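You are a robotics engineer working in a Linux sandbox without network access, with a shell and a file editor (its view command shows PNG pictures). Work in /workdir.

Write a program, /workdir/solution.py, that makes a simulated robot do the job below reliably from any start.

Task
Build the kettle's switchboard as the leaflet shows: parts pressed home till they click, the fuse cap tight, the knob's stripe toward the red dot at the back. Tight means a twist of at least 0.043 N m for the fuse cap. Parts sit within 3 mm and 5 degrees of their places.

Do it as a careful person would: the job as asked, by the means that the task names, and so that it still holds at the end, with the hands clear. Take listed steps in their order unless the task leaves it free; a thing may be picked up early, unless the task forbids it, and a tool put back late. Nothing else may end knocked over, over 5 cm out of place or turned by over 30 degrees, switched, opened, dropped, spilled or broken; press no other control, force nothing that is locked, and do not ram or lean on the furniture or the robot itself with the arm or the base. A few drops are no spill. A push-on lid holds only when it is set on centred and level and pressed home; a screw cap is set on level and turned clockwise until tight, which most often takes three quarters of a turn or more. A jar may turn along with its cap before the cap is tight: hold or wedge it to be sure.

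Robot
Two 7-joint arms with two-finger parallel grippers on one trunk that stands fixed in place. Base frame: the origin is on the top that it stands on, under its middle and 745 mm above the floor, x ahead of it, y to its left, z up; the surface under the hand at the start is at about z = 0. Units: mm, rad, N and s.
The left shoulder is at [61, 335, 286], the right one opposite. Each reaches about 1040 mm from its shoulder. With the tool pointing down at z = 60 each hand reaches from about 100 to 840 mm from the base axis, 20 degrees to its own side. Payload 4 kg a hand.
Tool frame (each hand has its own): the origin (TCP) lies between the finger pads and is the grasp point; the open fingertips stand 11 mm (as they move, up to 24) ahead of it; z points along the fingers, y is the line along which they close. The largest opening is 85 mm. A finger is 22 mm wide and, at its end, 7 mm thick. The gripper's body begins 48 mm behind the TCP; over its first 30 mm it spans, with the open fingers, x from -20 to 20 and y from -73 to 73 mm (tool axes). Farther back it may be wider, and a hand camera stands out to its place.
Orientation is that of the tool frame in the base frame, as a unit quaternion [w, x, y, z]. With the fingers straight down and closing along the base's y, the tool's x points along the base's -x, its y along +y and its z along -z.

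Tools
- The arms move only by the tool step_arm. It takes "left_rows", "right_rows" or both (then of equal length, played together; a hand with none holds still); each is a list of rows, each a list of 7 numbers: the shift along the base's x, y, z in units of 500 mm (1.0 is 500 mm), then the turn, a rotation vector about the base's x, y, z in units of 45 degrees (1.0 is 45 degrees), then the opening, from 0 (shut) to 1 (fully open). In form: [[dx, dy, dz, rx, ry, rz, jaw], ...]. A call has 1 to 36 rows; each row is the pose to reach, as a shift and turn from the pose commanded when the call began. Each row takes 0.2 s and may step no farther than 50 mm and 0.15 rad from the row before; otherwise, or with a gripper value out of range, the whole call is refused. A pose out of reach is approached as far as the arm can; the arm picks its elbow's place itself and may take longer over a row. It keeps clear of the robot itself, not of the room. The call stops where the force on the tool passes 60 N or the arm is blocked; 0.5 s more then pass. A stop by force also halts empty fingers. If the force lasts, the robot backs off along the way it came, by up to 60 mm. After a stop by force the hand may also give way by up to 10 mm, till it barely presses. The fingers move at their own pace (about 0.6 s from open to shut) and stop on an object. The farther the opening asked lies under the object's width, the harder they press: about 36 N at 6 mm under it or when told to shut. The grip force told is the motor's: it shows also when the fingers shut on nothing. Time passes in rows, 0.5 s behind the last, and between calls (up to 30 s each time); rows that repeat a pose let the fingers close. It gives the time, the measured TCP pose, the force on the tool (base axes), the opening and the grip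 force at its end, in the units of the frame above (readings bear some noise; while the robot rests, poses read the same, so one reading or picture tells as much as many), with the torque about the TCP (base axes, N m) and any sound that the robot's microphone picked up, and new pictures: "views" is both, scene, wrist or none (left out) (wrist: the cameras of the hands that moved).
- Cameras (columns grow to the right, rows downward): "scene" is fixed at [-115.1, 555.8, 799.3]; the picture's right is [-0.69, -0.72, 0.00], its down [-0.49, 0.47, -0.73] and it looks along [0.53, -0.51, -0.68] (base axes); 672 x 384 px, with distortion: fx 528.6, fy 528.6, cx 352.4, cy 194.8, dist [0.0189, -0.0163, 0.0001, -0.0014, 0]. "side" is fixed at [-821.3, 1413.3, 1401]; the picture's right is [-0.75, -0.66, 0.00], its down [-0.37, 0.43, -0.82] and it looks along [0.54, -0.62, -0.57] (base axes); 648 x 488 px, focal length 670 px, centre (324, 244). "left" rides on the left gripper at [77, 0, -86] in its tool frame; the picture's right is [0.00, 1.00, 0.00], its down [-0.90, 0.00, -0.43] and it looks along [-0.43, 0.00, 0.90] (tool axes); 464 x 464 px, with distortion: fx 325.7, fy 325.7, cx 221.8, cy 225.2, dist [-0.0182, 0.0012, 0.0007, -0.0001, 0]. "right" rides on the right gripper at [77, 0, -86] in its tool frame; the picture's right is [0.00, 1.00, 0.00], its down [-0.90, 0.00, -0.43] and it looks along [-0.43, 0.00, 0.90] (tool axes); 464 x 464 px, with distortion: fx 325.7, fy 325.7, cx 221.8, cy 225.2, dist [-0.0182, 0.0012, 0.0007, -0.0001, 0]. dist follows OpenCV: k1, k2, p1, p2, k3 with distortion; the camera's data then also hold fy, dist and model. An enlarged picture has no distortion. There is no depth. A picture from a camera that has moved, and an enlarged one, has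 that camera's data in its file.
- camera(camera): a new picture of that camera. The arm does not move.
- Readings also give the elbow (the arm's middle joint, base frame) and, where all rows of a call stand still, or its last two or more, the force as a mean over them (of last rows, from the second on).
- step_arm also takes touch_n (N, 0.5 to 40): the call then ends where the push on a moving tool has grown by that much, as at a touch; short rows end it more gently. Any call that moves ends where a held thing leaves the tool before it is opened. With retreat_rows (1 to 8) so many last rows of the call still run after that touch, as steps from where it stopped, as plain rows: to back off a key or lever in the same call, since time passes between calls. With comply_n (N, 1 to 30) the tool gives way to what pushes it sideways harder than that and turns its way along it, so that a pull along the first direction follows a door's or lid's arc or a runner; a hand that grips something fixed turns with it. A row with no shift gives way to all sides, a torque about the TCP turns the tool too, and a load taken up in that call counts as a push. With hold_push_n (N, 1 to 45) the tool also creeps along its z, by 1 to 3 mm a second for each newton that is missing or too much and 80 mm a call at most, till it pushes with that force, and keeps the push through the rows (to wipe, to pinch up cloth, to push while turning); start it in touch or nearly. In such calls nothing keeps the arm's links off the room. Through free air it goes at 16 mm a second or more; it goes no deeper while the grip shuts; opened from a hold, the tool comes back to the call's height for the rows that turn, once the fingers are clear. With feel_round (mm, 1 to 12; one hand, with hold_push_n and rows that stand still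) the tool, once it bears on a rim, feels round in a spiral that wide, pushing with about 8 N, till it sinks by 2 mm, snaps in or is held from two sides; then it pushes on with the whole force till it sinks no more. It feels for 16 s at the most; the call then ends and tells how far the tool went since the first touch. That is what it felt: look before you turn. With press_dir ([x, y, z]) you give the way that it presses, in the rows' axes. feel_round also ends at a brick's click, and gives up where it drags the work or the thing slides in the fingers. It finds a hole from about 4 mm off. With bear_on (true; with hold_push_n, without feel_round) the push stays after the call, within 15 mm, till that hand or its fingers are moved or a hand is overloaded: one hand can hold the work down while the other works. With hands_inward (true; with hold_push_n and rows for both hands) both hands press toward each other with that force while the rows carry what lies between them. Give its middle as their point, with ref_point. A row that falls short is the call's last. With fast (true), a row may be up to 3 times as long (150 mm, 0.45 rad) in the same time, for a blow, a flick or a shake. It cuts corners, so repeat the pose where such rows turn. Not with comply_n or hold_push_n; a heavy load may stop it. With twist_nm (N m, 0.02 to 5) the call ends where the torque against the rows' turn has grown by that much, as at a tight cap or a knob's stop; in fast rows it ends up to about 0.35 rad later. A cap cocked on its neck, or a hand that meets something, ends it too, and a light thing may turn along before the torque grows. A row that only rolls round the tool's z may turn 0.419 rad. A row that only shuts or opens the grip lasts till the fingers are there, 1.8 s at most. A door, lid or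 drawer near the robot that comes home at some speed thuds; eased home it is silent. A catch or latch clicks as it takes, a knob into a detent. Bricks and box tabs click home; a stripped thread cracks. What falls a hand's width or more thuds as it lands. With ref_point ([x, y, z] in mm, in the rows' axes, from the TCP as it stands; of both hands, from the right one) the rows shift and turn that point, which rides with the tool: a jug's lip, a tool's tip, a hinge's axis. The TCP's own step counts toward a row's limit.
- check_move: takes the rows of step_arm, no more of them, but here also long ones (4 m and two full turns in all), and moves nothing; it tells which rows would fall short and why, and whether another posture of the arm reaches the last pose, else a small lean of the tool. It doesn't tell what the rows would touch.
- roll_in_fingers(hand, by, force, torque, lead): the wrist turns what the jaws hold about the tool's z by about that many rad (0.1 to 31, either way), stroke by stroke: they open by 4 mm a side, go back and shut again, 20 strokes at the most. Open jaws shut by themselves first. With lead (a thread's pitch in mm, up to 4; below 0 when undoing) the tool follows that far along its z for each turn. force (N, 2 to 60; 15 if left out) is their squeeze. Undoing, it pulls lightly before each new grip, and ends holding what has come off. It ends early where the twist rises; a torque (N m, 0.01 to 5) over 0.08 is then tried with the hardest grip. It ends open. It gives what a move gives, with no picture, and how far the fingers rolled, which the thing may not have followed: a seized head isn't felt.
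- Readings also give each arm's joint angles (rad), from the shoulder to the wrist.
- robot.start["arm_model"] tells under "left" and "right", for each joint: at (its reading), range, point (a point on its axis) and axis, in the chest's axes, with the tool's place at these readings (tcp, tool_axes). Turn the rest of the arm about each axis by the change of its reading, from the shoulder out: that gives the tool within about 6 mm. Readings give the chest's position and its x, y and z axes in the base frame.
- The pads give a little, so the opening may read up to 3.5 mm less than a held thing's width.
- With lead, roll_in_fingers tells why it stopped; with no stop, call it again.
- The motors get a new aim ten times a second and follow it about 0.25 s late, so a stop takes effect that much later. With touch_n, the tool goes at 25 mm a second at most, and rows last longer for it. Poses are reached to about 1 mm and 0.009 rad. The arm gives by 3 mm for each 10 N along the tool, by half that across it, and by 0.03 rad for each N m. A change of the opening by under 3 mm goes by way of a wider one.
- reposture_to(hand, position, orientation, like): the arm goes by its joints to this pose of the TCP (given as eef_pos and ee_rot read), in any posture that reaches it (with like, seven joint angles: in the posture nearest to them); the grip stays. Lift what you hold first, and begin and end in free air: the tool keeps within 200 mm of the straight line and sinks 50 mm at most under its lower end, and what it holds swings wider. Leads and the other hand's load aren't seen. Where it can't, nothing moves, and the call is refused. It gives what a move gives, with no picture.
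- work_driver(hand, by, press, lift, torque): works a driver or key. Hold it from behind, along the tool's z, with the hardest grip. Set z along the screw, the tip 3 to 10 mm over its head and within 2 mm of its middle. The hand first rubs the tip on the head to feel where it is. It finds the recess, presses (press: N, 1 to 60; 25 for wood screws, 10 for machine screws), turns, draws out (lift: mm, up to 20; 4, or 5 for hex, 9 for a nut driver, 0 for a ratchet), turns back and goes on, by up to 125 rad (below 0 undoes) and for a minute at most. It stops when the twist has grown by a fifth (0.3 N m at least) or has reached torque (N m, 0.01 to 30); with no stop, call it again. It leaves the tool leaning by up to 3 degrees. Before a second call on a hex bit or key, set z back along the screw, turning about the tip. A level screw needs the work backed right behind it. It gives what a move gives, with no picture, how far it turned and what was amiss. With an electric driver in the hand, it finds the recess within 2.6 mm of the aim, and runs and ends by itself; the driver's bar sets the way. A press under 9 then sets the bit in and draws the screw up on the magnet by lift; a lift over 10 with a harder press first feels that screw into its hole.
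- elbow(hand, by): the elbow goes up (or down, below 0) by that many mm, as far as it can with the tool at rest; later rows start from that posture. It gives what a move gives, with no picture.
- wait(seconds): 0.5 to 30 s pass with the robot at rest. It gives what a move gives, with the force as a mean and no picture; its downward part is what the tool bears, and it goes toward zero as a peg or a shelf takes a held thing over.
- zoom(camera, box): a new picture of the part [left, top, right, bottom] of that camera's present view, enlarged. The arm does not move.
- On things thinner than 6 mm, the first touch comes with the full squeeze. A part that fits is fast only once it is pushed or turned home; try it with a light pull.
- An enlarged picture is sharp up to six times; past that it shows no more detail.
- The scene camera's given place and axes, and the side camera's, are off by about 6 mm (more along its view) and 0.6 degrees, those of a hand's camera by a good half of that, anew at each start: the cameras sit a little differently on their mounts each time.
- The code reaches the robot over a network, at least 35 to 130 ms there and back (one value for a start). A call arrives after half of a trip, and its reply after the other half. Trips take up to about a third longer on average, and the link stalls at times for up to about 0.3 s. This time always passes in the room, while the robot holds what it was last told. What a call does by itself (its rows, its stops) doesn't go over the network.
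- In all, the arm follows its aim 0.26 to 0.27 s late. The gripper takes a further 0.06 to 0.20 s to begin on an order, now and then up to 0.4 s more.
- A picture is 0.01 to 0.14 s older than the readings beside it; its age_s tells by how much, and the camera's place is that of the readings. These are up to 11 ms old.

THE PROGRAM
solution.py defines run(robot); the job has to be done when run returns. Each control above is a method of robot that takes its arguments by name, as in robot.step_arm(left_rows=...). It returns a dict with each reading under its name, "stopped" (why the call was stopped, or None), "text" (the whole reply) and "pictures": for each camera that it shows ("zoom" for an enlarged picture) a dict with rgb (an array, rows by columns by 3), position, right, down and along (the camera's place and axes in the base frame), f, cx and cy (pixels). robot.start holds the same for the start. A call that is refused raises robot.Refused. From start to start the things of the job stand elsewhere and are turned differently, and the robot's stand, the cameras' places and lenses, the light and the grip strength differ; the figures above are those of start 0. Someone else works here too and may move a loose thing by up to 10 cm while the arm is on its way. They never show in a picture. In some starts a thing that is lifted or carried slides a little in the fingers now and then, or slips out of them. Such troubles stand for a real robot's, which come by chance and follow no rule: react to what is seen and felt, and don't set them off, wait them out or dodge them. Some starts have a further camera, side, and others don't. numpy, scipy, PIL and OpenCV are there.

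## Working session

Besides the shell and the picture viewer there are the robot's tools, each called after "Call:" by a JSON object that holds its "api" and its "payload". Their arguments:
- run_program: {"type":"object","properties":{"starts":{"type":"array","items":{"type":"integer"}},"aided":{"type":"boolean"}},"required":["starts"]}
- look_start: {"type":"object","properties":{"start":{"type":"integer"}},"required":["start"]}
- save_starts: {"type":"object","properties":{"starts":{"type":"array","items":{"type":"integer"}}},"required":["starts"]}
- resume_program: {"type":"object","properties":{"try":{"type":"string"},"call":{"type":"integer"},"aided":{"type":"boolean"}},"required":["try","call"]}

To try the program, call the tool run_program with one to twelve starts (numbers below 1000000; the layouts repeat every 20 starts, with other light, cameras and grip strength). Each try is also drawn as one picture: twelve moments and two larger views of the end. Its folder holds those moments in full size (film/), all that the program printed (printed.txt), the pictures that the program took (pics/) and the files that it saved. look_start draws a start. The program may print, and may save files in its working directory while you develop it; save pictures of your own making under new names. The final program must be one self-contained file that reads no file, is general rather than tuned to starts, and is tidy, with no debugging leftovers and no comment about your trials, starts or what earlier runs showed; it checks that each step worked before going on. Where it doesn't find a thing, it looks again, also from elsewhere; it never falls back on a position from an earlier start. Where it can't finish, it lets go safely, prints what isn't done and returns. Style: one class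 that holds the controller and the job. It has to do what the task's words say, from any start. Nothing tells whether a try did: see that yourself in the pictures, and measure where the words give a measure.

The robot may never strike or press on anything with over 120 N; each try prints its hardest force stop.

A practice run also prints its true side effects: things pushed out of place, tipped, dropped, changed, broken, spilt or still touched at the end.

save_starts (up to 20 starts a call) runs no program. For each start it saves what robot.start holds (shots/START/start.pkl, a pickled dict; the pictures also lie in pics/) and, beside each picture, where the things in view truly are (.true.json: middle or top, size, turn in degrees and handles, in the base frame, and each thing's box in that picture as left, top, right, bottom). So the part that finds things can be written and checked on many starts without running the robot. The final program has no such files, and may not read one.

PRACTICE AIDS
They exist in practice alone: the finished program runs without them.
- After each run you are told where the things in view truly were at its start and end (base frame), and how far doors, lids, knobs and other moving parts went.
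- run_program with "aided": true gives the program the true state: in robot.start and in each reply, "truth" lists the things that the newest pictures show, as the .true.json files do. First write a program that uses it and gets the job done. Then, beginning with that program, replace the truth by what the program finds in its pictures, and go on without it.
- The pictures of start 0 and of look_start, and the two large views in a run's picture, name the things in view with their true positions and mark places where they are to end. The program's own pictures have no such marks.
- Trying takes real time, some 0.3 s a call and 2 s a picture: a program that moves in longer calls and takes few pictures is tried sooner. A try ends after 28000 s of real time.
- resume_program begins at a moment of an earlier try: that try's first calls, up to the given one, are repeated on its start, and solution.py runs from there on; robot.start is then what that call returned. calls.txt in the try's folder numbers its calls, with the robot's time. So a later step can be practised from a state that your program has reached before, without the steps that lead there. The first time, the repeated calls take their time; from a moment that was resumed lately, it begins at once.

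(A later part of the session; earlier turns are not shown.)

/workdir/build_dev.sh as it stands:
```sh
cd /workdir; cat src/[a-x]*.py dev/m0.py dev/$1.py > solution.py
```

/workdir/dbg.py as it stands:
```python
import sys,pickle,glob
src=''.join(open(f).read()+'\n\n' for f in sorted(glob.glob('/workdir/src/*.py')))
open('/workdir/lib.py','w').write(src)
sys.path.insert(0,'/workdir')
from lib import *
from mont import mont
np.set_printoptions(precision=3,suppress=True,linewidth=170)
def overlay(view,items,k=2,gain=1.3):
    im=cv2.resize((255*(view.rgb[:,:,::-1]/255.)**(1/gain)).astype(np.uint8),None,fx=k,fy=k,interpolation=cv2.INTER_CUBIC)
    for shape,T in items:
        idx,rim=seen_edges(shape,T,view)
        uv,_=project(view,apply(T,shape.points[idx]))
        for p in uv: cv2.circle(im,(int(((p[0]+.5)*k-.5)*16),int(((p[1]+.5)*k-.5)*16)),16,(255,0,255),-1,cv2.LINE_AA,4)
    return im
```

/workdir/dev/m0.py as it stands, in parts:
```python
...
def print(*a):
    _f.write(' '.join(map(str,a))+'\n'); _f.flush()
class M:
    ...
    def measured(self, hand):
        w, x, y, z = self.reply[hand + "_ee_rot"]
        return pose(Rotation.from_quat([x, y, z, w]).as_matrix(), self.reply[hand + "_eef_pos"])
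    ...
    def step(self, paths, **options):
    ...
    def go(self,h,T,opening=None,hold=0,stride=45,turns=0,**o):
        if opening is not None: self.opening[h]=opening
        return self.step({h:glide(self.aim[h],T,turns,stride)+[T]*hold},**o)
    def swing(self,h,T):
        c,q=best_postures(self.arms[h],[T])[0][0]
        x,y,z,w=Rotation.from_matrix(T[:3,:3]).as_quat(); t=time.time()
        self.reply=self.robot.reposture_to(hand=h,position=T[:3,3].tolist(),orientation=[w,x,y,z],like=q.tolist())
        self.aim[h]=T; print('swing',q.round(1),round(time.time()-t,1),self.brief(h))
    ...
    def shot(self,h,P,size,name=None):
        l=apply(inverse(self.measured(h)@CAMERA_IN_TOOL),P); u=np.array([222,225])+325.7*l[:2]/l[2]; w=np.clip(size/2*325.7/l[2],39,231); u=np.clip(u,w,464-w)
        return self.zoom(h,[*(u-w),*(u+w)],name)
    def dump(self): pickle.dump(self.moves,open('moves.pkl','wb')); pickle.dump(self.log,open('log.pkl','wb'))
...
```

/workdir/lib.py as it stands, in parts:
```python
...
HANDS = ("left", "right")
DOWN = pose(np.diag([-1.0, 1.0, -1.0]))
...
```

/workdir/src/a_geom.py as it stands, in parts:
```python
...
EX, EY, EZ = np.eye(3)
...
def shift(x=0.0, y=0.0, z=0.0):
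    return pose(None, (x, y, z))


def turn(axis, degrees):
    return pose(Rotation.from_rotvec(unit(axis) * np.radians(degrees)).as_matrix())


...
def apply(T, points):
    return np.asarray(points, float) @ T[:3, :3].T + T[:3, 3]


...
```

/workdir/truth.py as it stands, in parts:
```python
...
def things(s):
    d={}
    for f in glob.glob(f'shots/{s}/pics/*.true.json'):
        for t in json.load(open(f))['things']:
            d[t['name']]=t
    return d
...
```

```bash
cd /workdir; sed -e 's/ q=\[[^]]*\]//' runs/009_start0/log.txt | grep -v '^swing' | cut -c1-230 | awk 'NR>18' | grep -E '=====|snap|force on|name|feel|out of' | cut -c1-260; ls runs/009_start0
```

```text
[{'name': 'fuse holder', 'centre': [380.0, 91.0, 58.0], 'size': [22.0, 40.0, 38.0], 'yaw': -90.0, 'tilt': 0, 'foot_top_z': [39.0, 77.0]}]
===== pilot lamp
right 7.8 t=95.6 p=[226.8, -213.1, 90.6] F=[-0.4, -0.4, 0.2] M=[-0.01, -0.02, 0.01] w=55.1 g=0.0 right hand out of reach, approached as far as the arm can: row 4 (row 4: joint 4 at its end (1 is at the shoulder); short by 13.0 mm 
[{'name': 'pilot lamp', 'centre': [224.0, -214.0, 26.0], 'size': [22.0, 40.0, 33.0], 'yaw': -64.0, 'tilt': 0, 'foot_top_z': [9.0, 42.0]}]
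===== red switch
right 2.5 t=198.8 p=[379.2, 45.6, 105.8] F=[-0.6, -0.5, 0.0] M=[0.02, 0.01, -0.01] w=22.1 g=0.1 stopped in row 3 (right hand): the force on the tool changed by as much as was asked; the commanded pose now lies on the row's line, a
right 5.3 t=201.2 p=[380.8, 45.3, 102.6] F=[-0.3, -0.8, 0.9] M=[-0.03, 0.01, 0.02] w=22.1 g=0.0 stopped in row 9 (right hand): the force on the tool changed by as much as was asked; the commanded pose now lies on the row's line, a
right 7.8 t=204.7 p=[379.5, 45.6, 97.1] F=[0.0, 0.0, 1.3] M=[0.01, -0.07, 0.01] w=22.1 g=0.5 heard: snap | stopped in row 14 (right hand): the force on the tool changed by as much as was asked; the commanded pose now lies on the r
right 10.0 t=207.7 p=[379.2, 45.0, 96.8] F=[-1.1, -1.0, 1.8] M=[-0.03, 0.02, -0.02] w=22.0 g=0.1 stopped in row 11 (right hand): the force on the tool changed by as much as was asked; the commanded pose now lies on the row's line,
[{'name': 'red switch', 'centre': [380.0, 46.0, 56.0], 'size': [22.0, 40.0, 34.0], 'yaw': 90.0, 'tilt': 0, 'foot_top_z': [39.0, 73.0]}]
===== three-pin socket
left 5.6 t=263.8 p=[380.4, 12.8, 104.8] F=[0.5, 1.6, -1.0] M=[0.06, 0.0, 0.02] w=39.7 g=35.5 stopped in row 5 (left hand): the force on the tool changed by as much as was asked; the commanded pose now lies on the row's line, as fa
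left 9.4 t=266.5 p=[380.3, 12.9, 87.4] F=[0.2, 1.0, 0.2] M=[0.05, 0.0, 0.03] w=39.7 g=35.6 the left tool went since the first touch: [-0.2, 0.2, -0.7] | heard: snap | stopped in row 3 (left hand): it sank and bears again, or is he
left 4.2 t=274.6 p=[380.0, 11.4, 94.1] F=[0.7, 0.5, 0.2] M=[0.02, 0.02, 0.01] w=22.3 g=0.1 stopped in row 13 (left hand): the force on the tool changed by as much as was asked; the commanded pose now lies on the row's line, as far
left 4.5 t=276.4 p=[379.8, 12.3, 94.1] F=[-0.3, 0.3, 0.0] M=[-0.04, -0.02, 0.0] w=22.3 g=0.1 stopped in row 6 (left hand): the force on the tool changed by as much as was asked; the commanded pose now lies on the row's line, as fa
left 5.7 t=278.6 p=[380.7, 13.0, 94.2] F=[-0.3, 0.7, 0.1] M=[0.01, 0.0, 0.0] w=22.3 g=0.0 stopped in row 8 (left hand): the force on the tool changed by as much as was asked; the commanded pose now lies on the row's line, as far a
left 7.0 t=281.3 p=[380.5, 12.8, 94.2] F=[-0.7, 0.3, 0.1] M=[0.04, -0.02, -0.01] w=22.3 g=0.1 stopped in row 10 (left hand): the force on the tool changed by as much as was asked; the commanded pose now lies on the row's line, as 
left 8.6 t=284.8 p=[379.7, 11.9, 94.1] F=[0.1, -0.4, 0.6] M=[0.0, -0.02, -0.02] w=23.1 g=0.0 stopped in row 11 (left hand): the force on the tool changed by as much as was asked; the commanded pose now lies on the row's line, as f
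[{'name': 'three-pin socket', 'centre': [380.0, 12.0, 55.0], 'size': [44.0, 40.0, 31.0], 'yaw': -90.0, 'tilt': 0, 'foot_top_z': [39.0, 70.0]}]
===== white switch
left 2.8 t=299.6 p=[198.5, 205.7, 122.4] F=[-0.1, -0.2, -0.4] M=[-0.01, 0.01, -0.01] w=55.0 g=0.1 left hand out of reach, approached as far as the arm can: row 3 (row 3: joint 4 at its end (1 is at the shoulder); short by 22.0 mm 
[{'name': 'white switch', 'centre': [198.0, 206.0, 26.0], 'size': [22.0, 40.0, 34.0], 'yaw': -34.0, 'tilt': 0, 'foot_top_z': [9.0, 43.0]}]
===== two-pin socket
left 4.7 t=361.4 p=[380.6, -54.8, 95.2] F=[0.0, -0.6, 0.9] M=[0.02, 0.02, 0.0] w=22.6 g=0.0 stopped in row 11 (left hand): the force on the tool changed by as much as was asked; the commanded pose now lies on the row's line, as fa
left 5.6 t=363.1 p=[379.5, -55.1, 94.1] F=[0.5, 0.2, -0.2] M=[-0.03, -0.03, 0.0] w=22.6 g=0.2 heard: snap | stopped in row 5 (left hand): the force on the tool changed by as much as was asked; the commanded pose now lies on the ro
left 6.1 t=365.3 p=[379.5, -54.7, 94.2] F=[-0.2, -0.2, 0.5] M=[-0.02, 0.0, 0.0] w=22.6 g=0.1 stopped in row 8 (left hand): the force on the tool changed by as much as was asked; the commanded pose now lies on the row's line, as fa
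left 8.3 t=368.3 p=[379.8, -54.9, 94.2] F=[-0.7, 0.2, 0.5] M=[0.02, 0.0, 0.0] w=22.6 g=0.0 stopped in row 11 (left hand): the force on the tool changed by as much as was asked; the commanded pose now lies on the row's line, as far
[{'name': 'two-pin socket', 'centre': [381.0, -55.0, 55.0], 'size': [44.0, 40.0, 31.0], 'yaw': -90.0, 'tilt': 0, 'foot_top_z': [39.0, 70.0]}]
===== timer unit
right 4.7 t=424.2 p=[379.7, -99.7, 95.0] F=[0.0, -0.1, 0.3] M=[0.0, -0.01, 0.02] w=21.8 g=0.1 heard: snap | stopped in row 12 (right hand): the force on the tool changed by as much as was asked; the commanded pose now lies on the 
right 4.2 t=426.0 p=[380.0, -99.7, 94.2] F=[0.3, -0.9, 1.5] M=[0.02, 0.02, -0.04] w=21.8 g=0.0 stopped in row 5 (right hand): the force on the tool changed by as much as was asked; the commanded pose now lies on the row's line, as
right 6.4 t=428.1 p=[380.0, -99.9, 94.1] F=[-0.5, -0.4, 0.8] M=[0.05, -0.01, 0.01] w=21.5 g=0.0 stopped in row 7 (right hand): the force on the tool changed by as much as was asked; the commanded pose now lies on the row's line, a
right 7.7 t=430.8 p=[380.1, -100.1, 94.2] F=[-0.6, -0.7, 2.2] M=[0.02, -0.03, 0.04] w=21.5 g=0.0 stopped in row 10 (right hand): the force on the tool changed by as much as was asked; the commanded pose now lies on the row's line,
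[{'name': 'timer unit', 'centre': [381.0, -100.0, 60.0], 'size': [44.0, 40.0, 42.0], 'yaw': -90.0, 'tilt': 0, 'foot_top_z': [39.0, 81.0]}]
calls.txt
film
film.png
fuse_holder_done.png
fuse_holder_held.png
fuse_holder_in.png
fuse_holder_loose.png
fuse_holder_over.png
fuse_holder_pre.png
fuse_holder_side0.png
fuse_holder_side1.png
fuse_holder_side2.png
log.pkl
log.txt
moves.pkl
pics
pilot_lamp_done.png
pilot_lamp_held.png
pilot_lamp_in.png
pilot_lamp_loose.png
pilot_lamp_over.png
pilot_lamp_pre.png
pilot_lamp_side0.png
pilot_lamp_side1.png
pilot_lamp_side2.png
printed.txt
red_switch_done.png
red_switch_held.png
red_switch_in.png
red_switch_loose.png
red_switch_over.png
red_switch_pre.png
red_switch_side0.png
red_switch_side1.png
red_switch_side2.png
solution.py
three-pin_socket_done.png
three-pin_socket_held.png
three-pin_socket_in.png
three-pin_socket_loose.png
three-pin_socket_over.png
three-pin_socket_pre.png
three-pin_socket_side0.png
three-pin_socket_side1.png
three-pin_socket_side2.png
timer_unit_done.png
timer_unit_held.png
timer_unit_in.png
timer_unit_loose.png
timer_unit_over.png
timer_unit_pre.png
timer_unit_side0.png
timer_unit_side1.png
timer_unit_side2.png
two-pin_socket_done.png
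two-pin_socket_held.png
two-pin_socket_in.png
two-pin_socket_loose.png
two-pin_socket_over.png
two-pin_socket_pre.png
white_switch_done.png
white_switch_held.png
white_switch_in.png
white_switch_loose.png
white_switch_over.png
white_switch_pre.png
```

View /workdir/runs/009_start0/film.png

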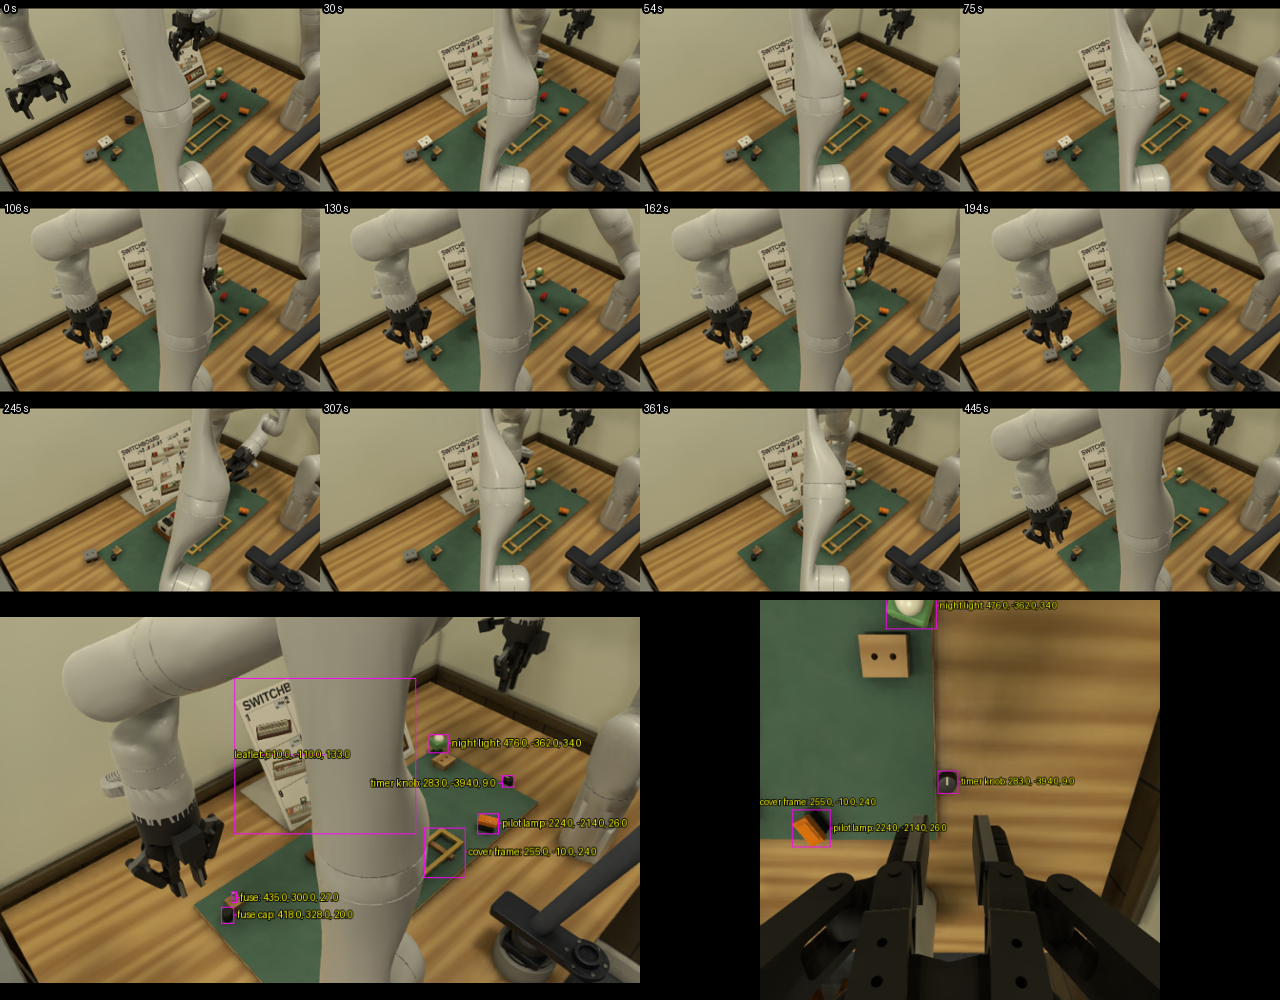

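```bash
cd /workdir/runs/009_start0; python3 ../../mont.py /tmp/m.png 3 464 1.5 fuse_holder_side0.png fuse_holder_side1.png fuse_holder_side2.png red_switch_side0.png red_switch_side1.png red_switch_side2.png; python3 ../../mont.py /tmp/m2.png 3 464 1.5 three-pin_socket_side?.png timer_unit_side?.png; cat ../../mont.py ../../meas.py ../../truth.py /tmp/c1.py /tmp/c2.py
```

```text
import cv2,numpy as np,sys,os
def mont(out,files,cols=3,size=464,gain=1.0,label=True):
    ims=[]
    for f in files:
        im=cv2.imread(f) if isinstance(f,str) else f
        k=size/max(im.shape[:2]); im=cv2.resize(im,None,fx=k,fy=k,interpolation=cv2.INTER_CUBIC if k>1 else cv2.INTER_AREA)
        if gain!=1: im=(255*(im/255.)**(1/gain)).astype(np.uint8)
        c=np.zeros((size,size,3),np.uint8); c[:im.shape[0],:im.shape[1]]=im[:size,:size]
        if label and isinstance(f,str): cv2.putText(c,os.path.basename(f)[:-4],(3,14),0,.45,(0,255,255),1)
        ims.append(c)
    while len(ims)%cols: ims.append(np.zeros((size,size,3),np.uint8))
    cv2.imwrite(out,np.vstack([np.hstack(ims[i:i+cols]) for i in range(0,len(ims),cols)]))
if __name__=='__main__':
    mont(sys.argv[1],sys.argv[5:],int(sys.argv[2]),int(sys.argv[3]),float(sys.argv[4]))
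import pickle,numpy as np,cv2
def rect(pic,c,ex,ey,w,h,res):
    xs=(np.arange(int(w/res))+.5)*res-w/2; ys=(np.arange(int(h/res))+.5)*res-h/2
    P=np.array(c)+xs[None,:,None]*np.array(ex)+ys[:,None,None]*np.array(ey)
    d=P-pic['position']; z=d@pic['along']
    u=pic['cx']+pic['f']*(d@pic['right'])/z; v=pic['cy']+pic['f']*(d@pic['down'])/z
    return cv2.remap(pic['rgb'],u.astype('f'),v.astype('f'),cv2.INTER_CUBIC),xs,ys
from scipy.signal import find_peaks
def edges(prof,xs,th=4):
    g=np.abs(np.gradient(prof.astype(float),axis=0)).sum(1); p,_=find_peaks(g,height=th,distance=4)
    return [(round(xs[i],2),int(g[i])) for i in p]
if __name__=='__main__':
  for n in ('case_-100','case_-10','case_80'):
    p=pickle.load(open(f'runs/005_start0/{n}.pkl','rb'))
    print({k:v for k,v in p.items() if k!='rgb'})
    im,xs,ys=rect(p,[380,-10,59],[0,1,0],[1,0,0],300,120,.1)
    print('y',[(float(a),b) for a,b in edges(im[590:610].mean(0),xs)])
    k={'case_-100':600,'case_-10':1700,'case_80':2500}[n]
    print('x',[(float(a),b) for a,b in edges(im[:,k-10:k+10].mean(1),ys)])
  for n in ('frame_-100','frame_80'):
    p=pickle.load(open(f'runs/005_start0/{n}.pkl','rb'))
    im,xs,ys=rect(p,[255,-10,28],[0,1,0],[1,0,0],300,120,.1)
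    print('y',[(float(a),b) for a,b in edges(im[590:610].mean(0),xs)])
    k={'frame_-100':900,'frame_80':2100}[n]
    print('x',[(float(a),b) for a,b in edges(im[:,k-10:k+10].mean(1),ys)])
import json,glob
def things(s):
    d={}
    for f in glob.glob(f'shots/{s}/pics/*.true.json'):
        for t in json.load(open(f))['things']:
            d[t['name']]=t
    return d
if __name__=='__main__':
    import pickle
    for s in range(20):
        st=pickle.load(open(f'shots/{s}/start.pkl','rb'))
        print('---',s,st['left_eef_pos'],st['right_eef_pos'],st['left_ee_rot'],st['right_ee_rot'],st['chest position'],list(st['pictures']))
        for n,t in sorted(things(s).items()):
            print('  ',n,t['centre'],t['size'],t['yaw'],t['tilt'],t['foot_top_z'],{k:v for k,v in t.items() if k not in('name','centre','size','yaw','tilt','foot_top_z','box')} or '')
import sys; sys.path.insert(0,'/workdir')
from dbg import *
import time
def case_shape(L=248,W=66,n=18.6,w=40.6,wall=4.0,D=34.6):
    ws=[n,n,n,w,n,w,w]; x=-(sum(ws)+6*wall)/2; marks=[]
    for a in ws: marks.append((outline(a,D,0,x+a/2),EZ,'')); x+=a+wall
    return make_shape([(block(L,W,-0.6,0),'')],marks,2.5)
if __name__=='__main__':
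  log=pickle.load(open('runs/006_start0/log.pkl','rb'))
  S=case_shape(); T0=shift(380,-10,59)@turn(EZ,-90)
  res=[]
  for e in log[:24]:
    v=make_view(e['pic'],shift(0,0,-6)); t=time.time()
    T=fit_pose(S,T0,[v],reaches=(4,3,2,1.2,.8,.5,.4,.4))
    r=e['r']; h=e['h']
    print(e['k'],np.round(edge_support(S,T,[v])[0],2),T[:3,3],np.degrees(rotvec(T@inverse(T0))),'read-cmd',np.array(r[h+'_eef_pos'])-e['cp'],'cam-cmd',v.told[:3,3]-e['cp']-e['cR']@[77,0,-86],round(time.time()-t,2))
    if e['pic2'] : print('     ',np.array(e['w'][h+'_eef_pos'])-r[h+'_eef_pos'],e['pic2']['position']-e['pic']['position'])
    if e['k']==6: cv2.imwrite('/tmp/a.png',overlay(v,[(S,T)]))
import sys; sys.path.insert(0,'/workdir'); sys.path.insert(0,'/tmp')
from dbg import *
from c1 import case_shape
log=pickle.load(open('runs/006_start0/log.pkl','rb'))
def R_of(q): return Rotation.from_quat([q[1],q[2],q[3],q[0]]).as_matrix()
def cal(es,dims,freedims=True,key='pic'):
    views=[make_view(e[key] or e['pic']) for e in es]
    x=np.r_[0,0,0,0,0,-5, 0,0,0,0,0,0, dims]
    T0=shift(380,-10,59)@turn(EZ,-90)
    for reach in (5,4,3,2,1.2,.8,.6,.5,.5):
        S=case_shape(*x[12:]); T=T0@twist(x[6:12]); ms=[]
        for v in views:
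            v.T=v.told@twist(x[:6]); idx,_=seen_edges(S,T,v); ms.append(match_edges(S,T,v,idx,reach))
        dP=[]
        for k in range(6):
            d=x[12:].copy(); d[k]+=.01; S2=case_shape(*d); dP.append((S2.points-S.points)/.01)
        x0=x.copy()
        def f(x):
            P=S.points+np.tensordot(x[12:]-x0[12:],dP,1); out=[]
            for v,m in zip(views,ms):
                v.T=v.told@twist(x[:6]); uv,dep=project(v,apply(T0@twist(x[6:12]),P[m.index]))
                out.append((((uv-m.pixels)*m.across).sum(1)-m.offset)*m.depth/v.f*np.sqrt(m.strength))
            return np.concatenate(out+[(x[12:]-dims)*(0.01 if freedims and reach<1.5 else 100)])
        r=least_squares(f,x,loss='cauchy',f_scale=reach/4,x_scale='jac',max_nfev=8); x=r.x
    print('mount',np.degrees(x[:3]),x[3:6],'case',(T0@twist(x[6:12]))[:3,3],np.degrees(x[6:9]),'dims',x[12:],'res',np.median(np.abs(r.fun)))
    return x,views,T0@twist(x[6:12])
dims=np.array([248.2,66,18.6,40.6,4.,34.6])
x,views,T=cal(log[:24],dims)
S=case_shape(*x[12:])
for v,e in zip(views,log):
    v.T=v.told@twist(x[:6])
    T1=fit_pose(S,T,[v],reaches=(.8,.5,.4),stiffness=(9,9,9,0,0,0))
    h=e['h']; Tt=pose(R_of(e['r'][h+'_ee_rot']),e['r'][h+'_eef_pos']); M=inverse(Tt)@v.told
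    print(e['k'],np.round(edge_support(S,T1,[v])[0],2),T1[:3,3]-T[:3,3],M[:3,3],np.degrees(rotvec(M)),np.degrees(rotvec(Tt@pose(e['cR']).T)))
cal(log[24:],x[12:],False)
for sub in ([0,8,20],[1,9,21],[2,10,22],[3,11,23,7],[0,1,8,9,20,21]): cal([log[i] for i in sub],x[12:],False)
```

View /tmp/m.png

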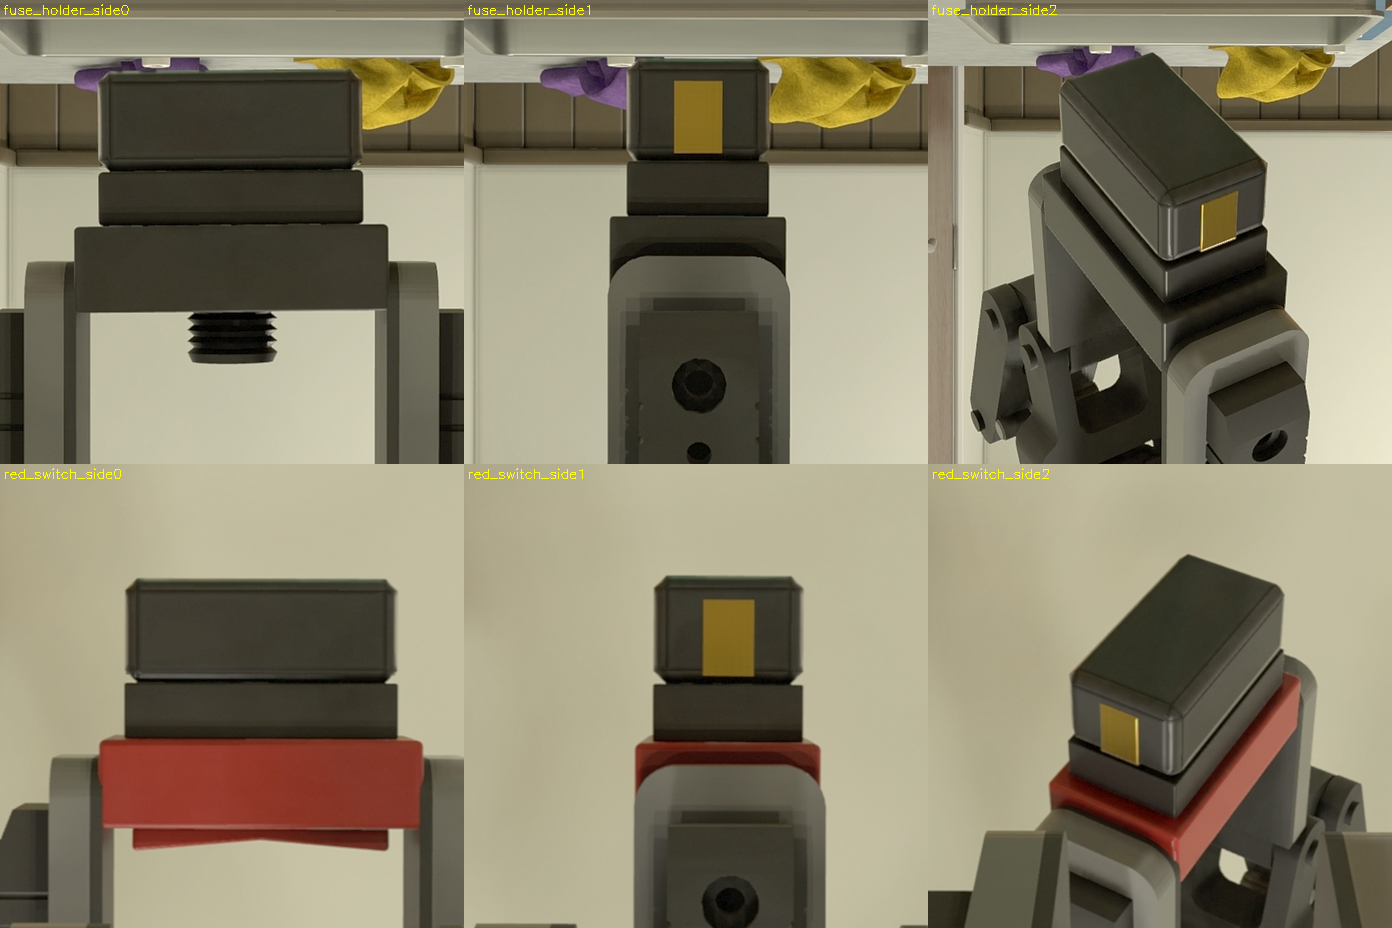

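View /tmp/m2.png

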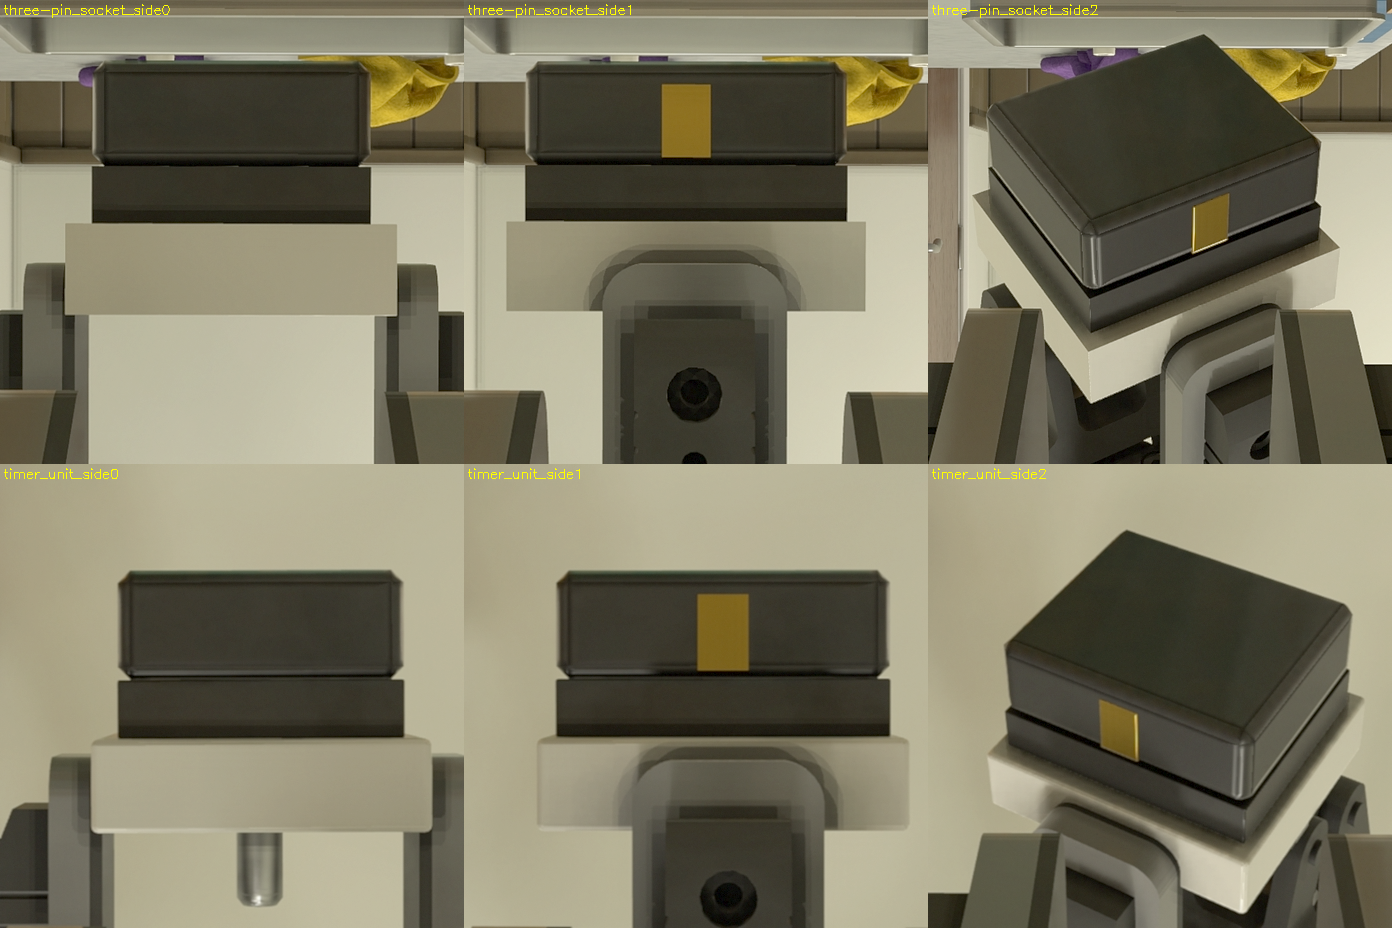

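```bash
cd /workdir/runs/009_start0; python3 ../../mont.py /tmp/m.png 5 300 1.3 fuse_holder_{pre,held,over,loose,done}.png red_switch_{pre,held,over,loose,done}.png three-pin_socket_{pre,held,over,loose,done}.png timer_unit_{pre,held,over,loose,done}.png; ls ../005_start0
```

```text
calls.txt
case_-10.pkl
case_-10.png
case_-100.pkl
case_-100.png
case_80.pkl
case_80.png
film
film.png
frame_-100.pkl
frame_-100.png
frame_80.pkl
frame_80.png
fuse_a.pkl
fuse_a.png
fuse_b.pkl
fuse_b.png
fuse_cap_a.pkl
fuse_cap_a.png
fuse_cap_b.pkl
fuse_cap_b.png
night_light_a.pkl
night_light_a.png
night_light_b.pkl
night_light_b.png
pics
pilot_lamp_a.pkl
pilot_lamp_a.png
pilot_lamp_b.pkl
pilot_lamp_b.png
printed.txt
red_switch_a.pkl
red_switch_a.png
red_switch_b.pkl
red_switch_b.png
solution.py
stand_a.pkl
stand_a.png
stand_b.pkl
stand_b.png
three-pin_socket_a.pkl
three-pin_socket_a.png
three-pin_socket_b.pkl
three-pin_socket_b.png
timer_knob_a.pkl
timer_knob_a.png
timer_knob_b.pkl
timer_knob_b.png
timer_unit_a.pkl
timer_unit_a.png
timer_unit_b.pkl
timer_unit_b.png
two-pin_socket_a.pkl
two-pin_socket_a.png
two-pin_socket_b.pkl
two-pin_socket_b.png
white_switch_a.pkl
white_switch_a.png
white_switch_b.pkl
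white_switch_b.png
```

View /tmp/m.png

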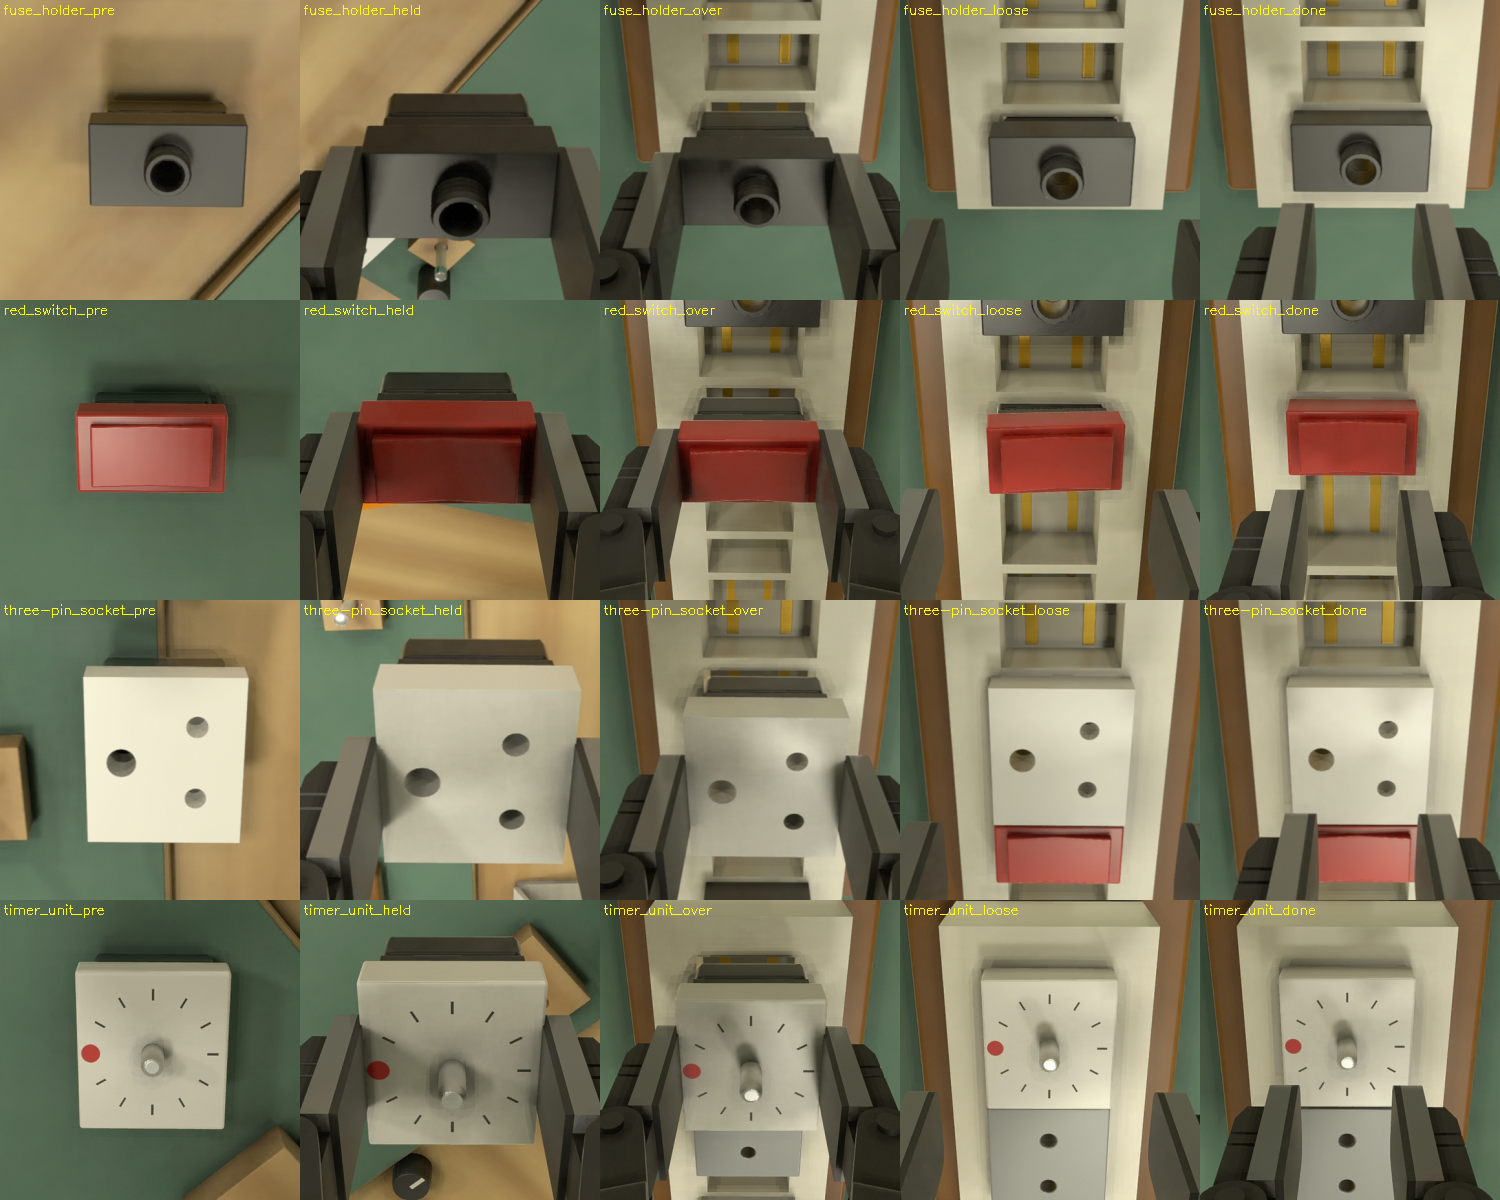

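```bash
cd /workdir/runs/005_start0; python3 ../../mont.py /tmp/m.png 4 380 1.5 fuse_[ab].png fuse_cap_[ab].png timer_knob_[ab].png night_light_[ab].png pilot_lamp_[ab].png two-pin_socket_a.png frame_80.png; cd /workdir; python3 -c "
from truth import *
for n,t in sorted(things(0).items()): print(n,{k:v for k,v in t.items() if k not in('name','box')})"
```

```text
cover frame {'centre': [255.0, -10.0, 24.0], 'size': [246.0, 60.0, 9.0], 'yaw': -90.0, 'tilt': 0, 'foot_top_z': [19.0, 28.0]}
fuse {'centre': [435.0, 300.0, 27.0], 'size': [6.0, 6.0, 35.0], 'yaw': -90.0, 'tilt': 0, 'foot_top_z': [9.0, 44.0]}
fuse cap {'centre': [418.0, 328.0, 20.0], 'size': [20.0, 20.0, 21.0], 'yaw': -97.0, 'tilt': 0, 'foot_top_z': [9.0, 30.0]}
fuse holder {'centre': [531.0, 170.0, 19.0], 'size': [22.0, 40.0, 38.0], 'yaw': -51.0, 'tilt': 0, 'foot_top_z': [0.0, 38.0]}
green work board {'centre': [340.0, -10.0, 14.0], 'size': [740.0, 300.0, 27.0], 'yaw': -90.0, 'tilt': 0, 'foot_top_z': [0.0, 27.0]}
leaflet {'centre': [610.0, -110.0, 133.0], 'size': [420.0, 193.0, 265.0], 'yaw': -90.0, 'tilt': 0, 'foot_top_z': [0.0, 265.0]}
night light {'centre': [476.0, -362.0, 34.0], 'size': [38.0, 34.0, 50.0], 'yaw': -108.0, 'tilt': 0, 'foot_top_z': [9.0, 59.0]}
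pilot lamp {'centre': [224.0, -214.0, 26.0], 'size': [22.0, 40.0, 33.0], 'yaw': -64.0, 'tilt': 0, 'foot_top_z': [9.0, 42.0]}
red switch {'centre': [342.0, -228.0, 26.0], 'size': [22.0, 40.0, 34.0], 'yaw': 14.0, 'tilt': 0, 'foot_top_z': [9.0, 43.0]}
switchboard case {'centre': [380.0, -10.0, 34.0], 'size': [280.0, 104.0, 50.0], 'yaw': -90.0, 'tilt': 0, 'foot_top_z': [9.0, 59.0]}
three-pin socket {'centre': [489.0, 315.0, 25.0], 'size': [44.0, 40.0, 31.0], 'yaw': 88.0, 'tilt': 0, 'foot_top_z': [9.0, 40.0]}
timer knob {'centre': [283.0, -394.0, 9.0], 'size': [25.0, 25.0, 17.0], 'yaw': -89.0, 'tilt': 0, 'foot_top_z': [0.0, 17.0]}
timer unit {'centre': [443.0, -255.0, 30.0], 'size': [44.0, 40.0, 42.0], 'yaw': 48.0, 'tilt': 0, 'foot_top_z': [9.0, 51.0]}
two-pin socket {'centre': [483.0, 385.0, 16.0], 'size': [44.0, 40.0, 31.0], 'yaw': 70.0, 'tilt': 0, 'foot_top_z': [0.0, 31.0]}
white switch {'centre': [198.0, 206.0, 26.0], 'size': [22.0, 40.0, 34.0], 'yaw': -34.0, 'tilt': 0, 'foot_top_z': [9.0, 43.0]}
```

View /tmp/m.png

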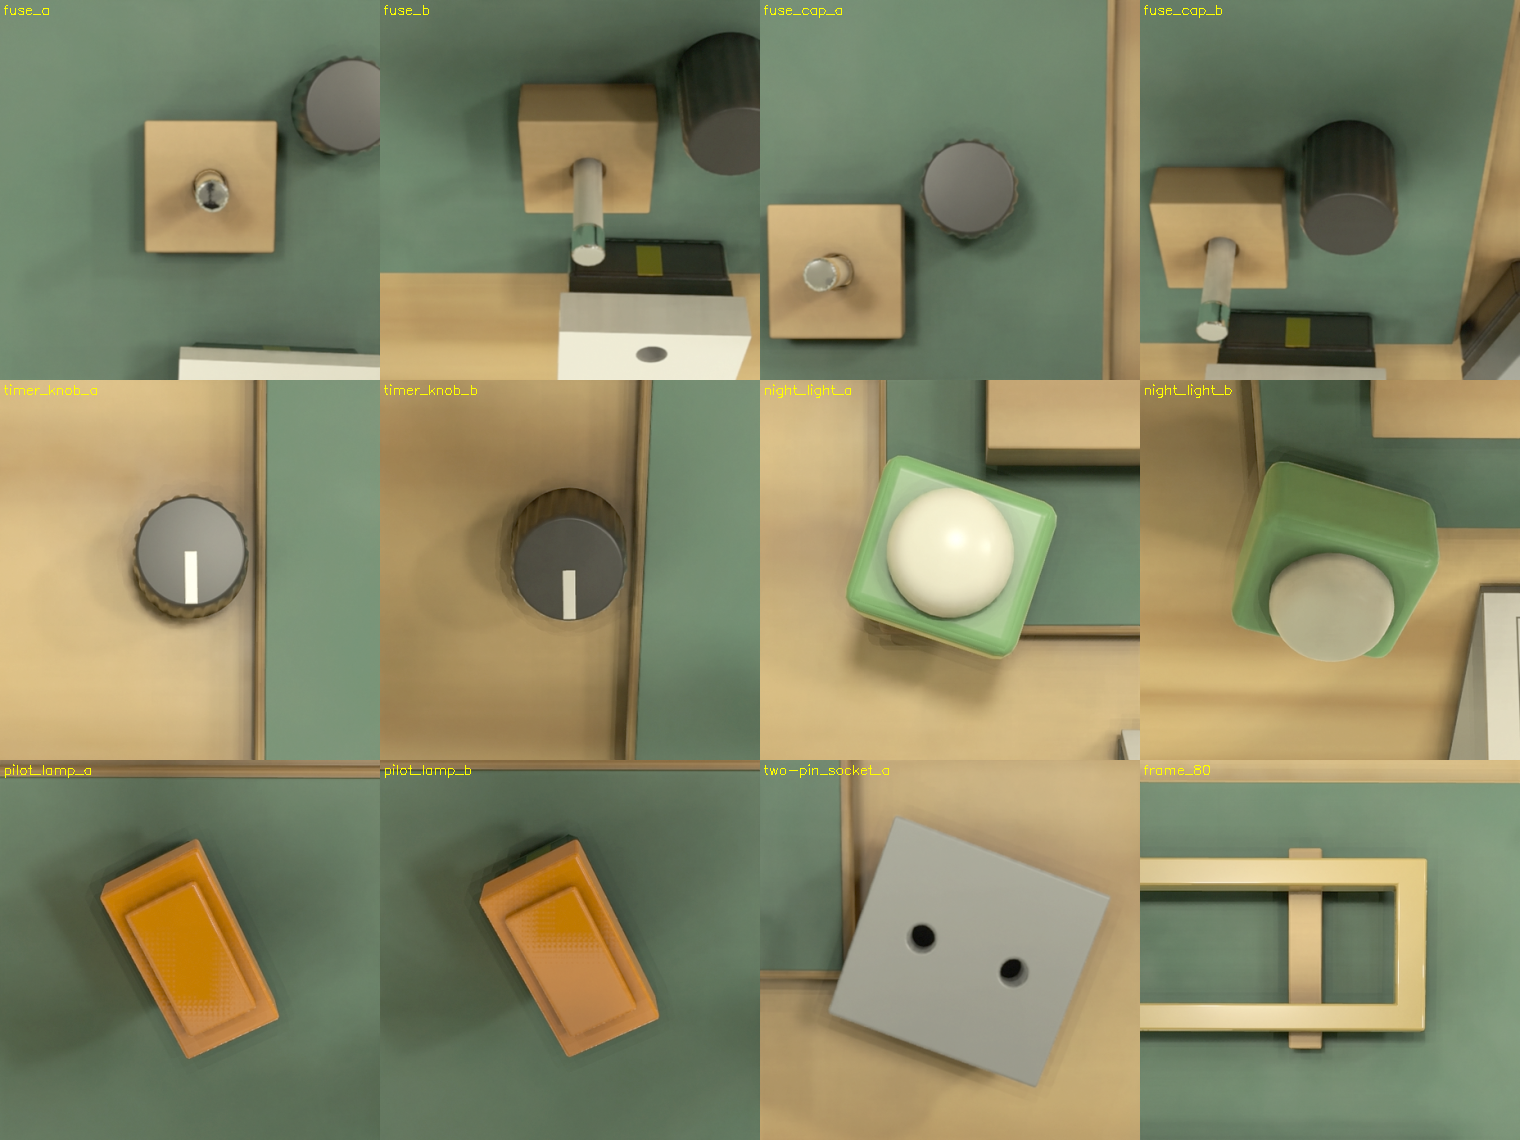

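```bash
cd /workdir; cat > dev/e6.py <<'EOF'

def tip(w): return float(np.interp(w,[0,10,25,40,50,60,70,85],[24.2,24.4,23.9,22.5,21,18.9,16.4,11]))
SLOT={'fuse holder':-100.8,'pilot lamp':-78.2,'red switch':-55.6,'three-pin socket':-22.0,'white switch':11.6,'two-pin socket':45.2,'timer unit':89.8}
def hand(x,y,z,yaw): return shift(x,y,z)@turn(EZ,yaw)@DOWN
def run(robot):
    m=M(robot)
    try: job(m,robot)
    finally: m.dump()
def job(m,robot):
    T={t['name']:t for t in robot.start['truth']}
    T['white switch']=dict(centre=[198,206,26],yaw=-34,foot_top_z=[9,43])
    cx,cy=380,-10
    park={'left':hand(350,400,250,180),'right':hand(350,-400,250,180)}
    for h in HANDS: m.swing(h,park[h])
    last=None
    for n,h in (('fuse holder','left'),('three-pin socket','left'),('two-pin socket','left'),('pilot lamp','left'),('red switch','right'),('white switch','right'),('timer unit','right')):
        print('=====',n); t=T[n]; x,y,_=t['centre']; foot=t['foot_top_z'][0]; nm=n.replace(' ','_')
        if last and last!=h: m.swing(last,park[last])
        last=h
        o='right' if h=='left' else 'left'; sg=1 if h=='left' else -1
        flip=0 if abs((t['yaw']-180+180)%360-180)<90 else 180
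        yaw=t['yaw']+flip; yaw2=-90+flip
        if n not in('three-pin socket','timer unit'): yaw2=90*sg
        m.opening[h]=55
        m.swing(h,hand(x,y,150,yaw)); m.go(h,hand(x,y,150,yaw),hold=1)
        gz=31-7+tip(40)
        m.go(h,hand(x,y,foot+gz,yaw),stride=35); m.go(h,m.aim[h],opening=0,hold=1)
        m.go(h,hand(x,y,170,yaw),stride=35)
        if n in('pilot lamp','white switch','two-pin socket'): m.shot(h,apply(m.aim[h],[0,0,30]),70,nm+'_held')
        sy=cy-SLOT[n]
        m.swing(h,hand(cx,sy,150,yaw2))
        m.go(h,hand(cx,sy,59+gz+2,yaw2),stride=25,hold=1)
        ok=m.go(h,hand(cx,sy,59+gz-22,yaw2),stride=4,touch_n=5)
        m.step({h:[m.aim[h]]*3},hold_push_n=20,feel_round=3); m.aim[h]=m.measured(h)
        m.go(h,m.aim[h],opening=50,hold=1)
        m.go(h,hand(cx,sy,150,yaw2))
    m.swing('right',park['right'])
    m.swing('left',hand(cx-60,cy,250,180))
    m.shot('left',[cx,cy,70],280,'modules'); print([(t['name'],t['centre'],t['yaw'],t['tilt']) for t in m.log[-1]['truth']])
EOF
sh build_dev.sh e6
```

```text
(no output)
```

Call:
{"api": "run_program", "payload": {"starts": [0], "aided": true}}

```text
start 0: the program ran to its end; ended at 253 s after 86 calls; force stops 0; side effects: none; picture: runs/010_start0/film.png
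truly, at the start (base frame, mm): fuse middle [435.0, 300.0, 27.0], turned -90.0 degrees; fuse holder middle [531.0, 170.0, 19.0], turned -51.0 degrees; pilot lamp middle [224.0, -214.0, 26.0], turned -64.0 degrees; red switch middle [342.0, -228.0, 26.0], turned 14.0 degrees; three-pin socket middle [489.0, 315.0, 25.0], turned 88.0 degrees; white switch middle [198.0, 206.0, 26.0], turned -34.0 degrees; two-pin socket middle [483.0, 385.0, 16.0], turned 70.0 degrees; timer unit middle [443.0, -255.0, 30.0], turned 48.0 degrees; cover frame middle [255.0, -10.0, 24.0], turned -90.0 degrees; fuse cap middle [418.0, 328.0, 20.0], turned -97.0 degrees; timer knob middle [283.0, -394.0, 9.0], turned -89.0 degrees; night light middle [476.0, -362.0, 34.0], turned -108.0 degrees; switchboard case middle [380.0, -10.0, 34.0], turned -90.0 degrees; green work board middle [340.0, -10.0, 14.0], turned -90.0 degrees; leaflet middle [610.0, -110.0, 133.0], turned -90.0 degrees
truly, at the end (base frame, mm): fuse middle [435.0, 300.0, 27.0], turned -90.0 degrees; fuse holder middle [380.0, 91.0, 58.0], turned -90.0 degrees; pilot lamp middle [380.0, 68.0, 56.0], turned -90.0 degrees; red switch middle [380.0, 46.0, 60.0], turned 90.0 degrees; three-pin socket middle [379.0, 12.0, 55.0], turned -91.0 degrees; white switch middle [379.0, -21.0, 56.0], turned 89.0 degrees; two-pin socket middle [379.0, -55.0, 55.0], turned -90.0 degrees; timer unit middle [379.0, -100.0, 60.0], turned -90.0 degrees; cover frame middle [255.0, -10.0, 24.0], turned -90.0 degrees; fuse cap middle [418.0, 328.0, 20.0], turned -97.0 degrees; timer knob middle [283.0, -394.0, 9.0], turned -89.0 degrees; night light middle [476.0, -362.0, 34.0], turned -108.0 degrees; switchboard case middle [379.0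, -10.0, 34.0], turned -90.0 degrees; green work board middle [340.0, -10.0, 14.0], turned -90.0 degrees; leaflet middle [610.0, -110.0, 133.0], turned -90.0 degrees
```

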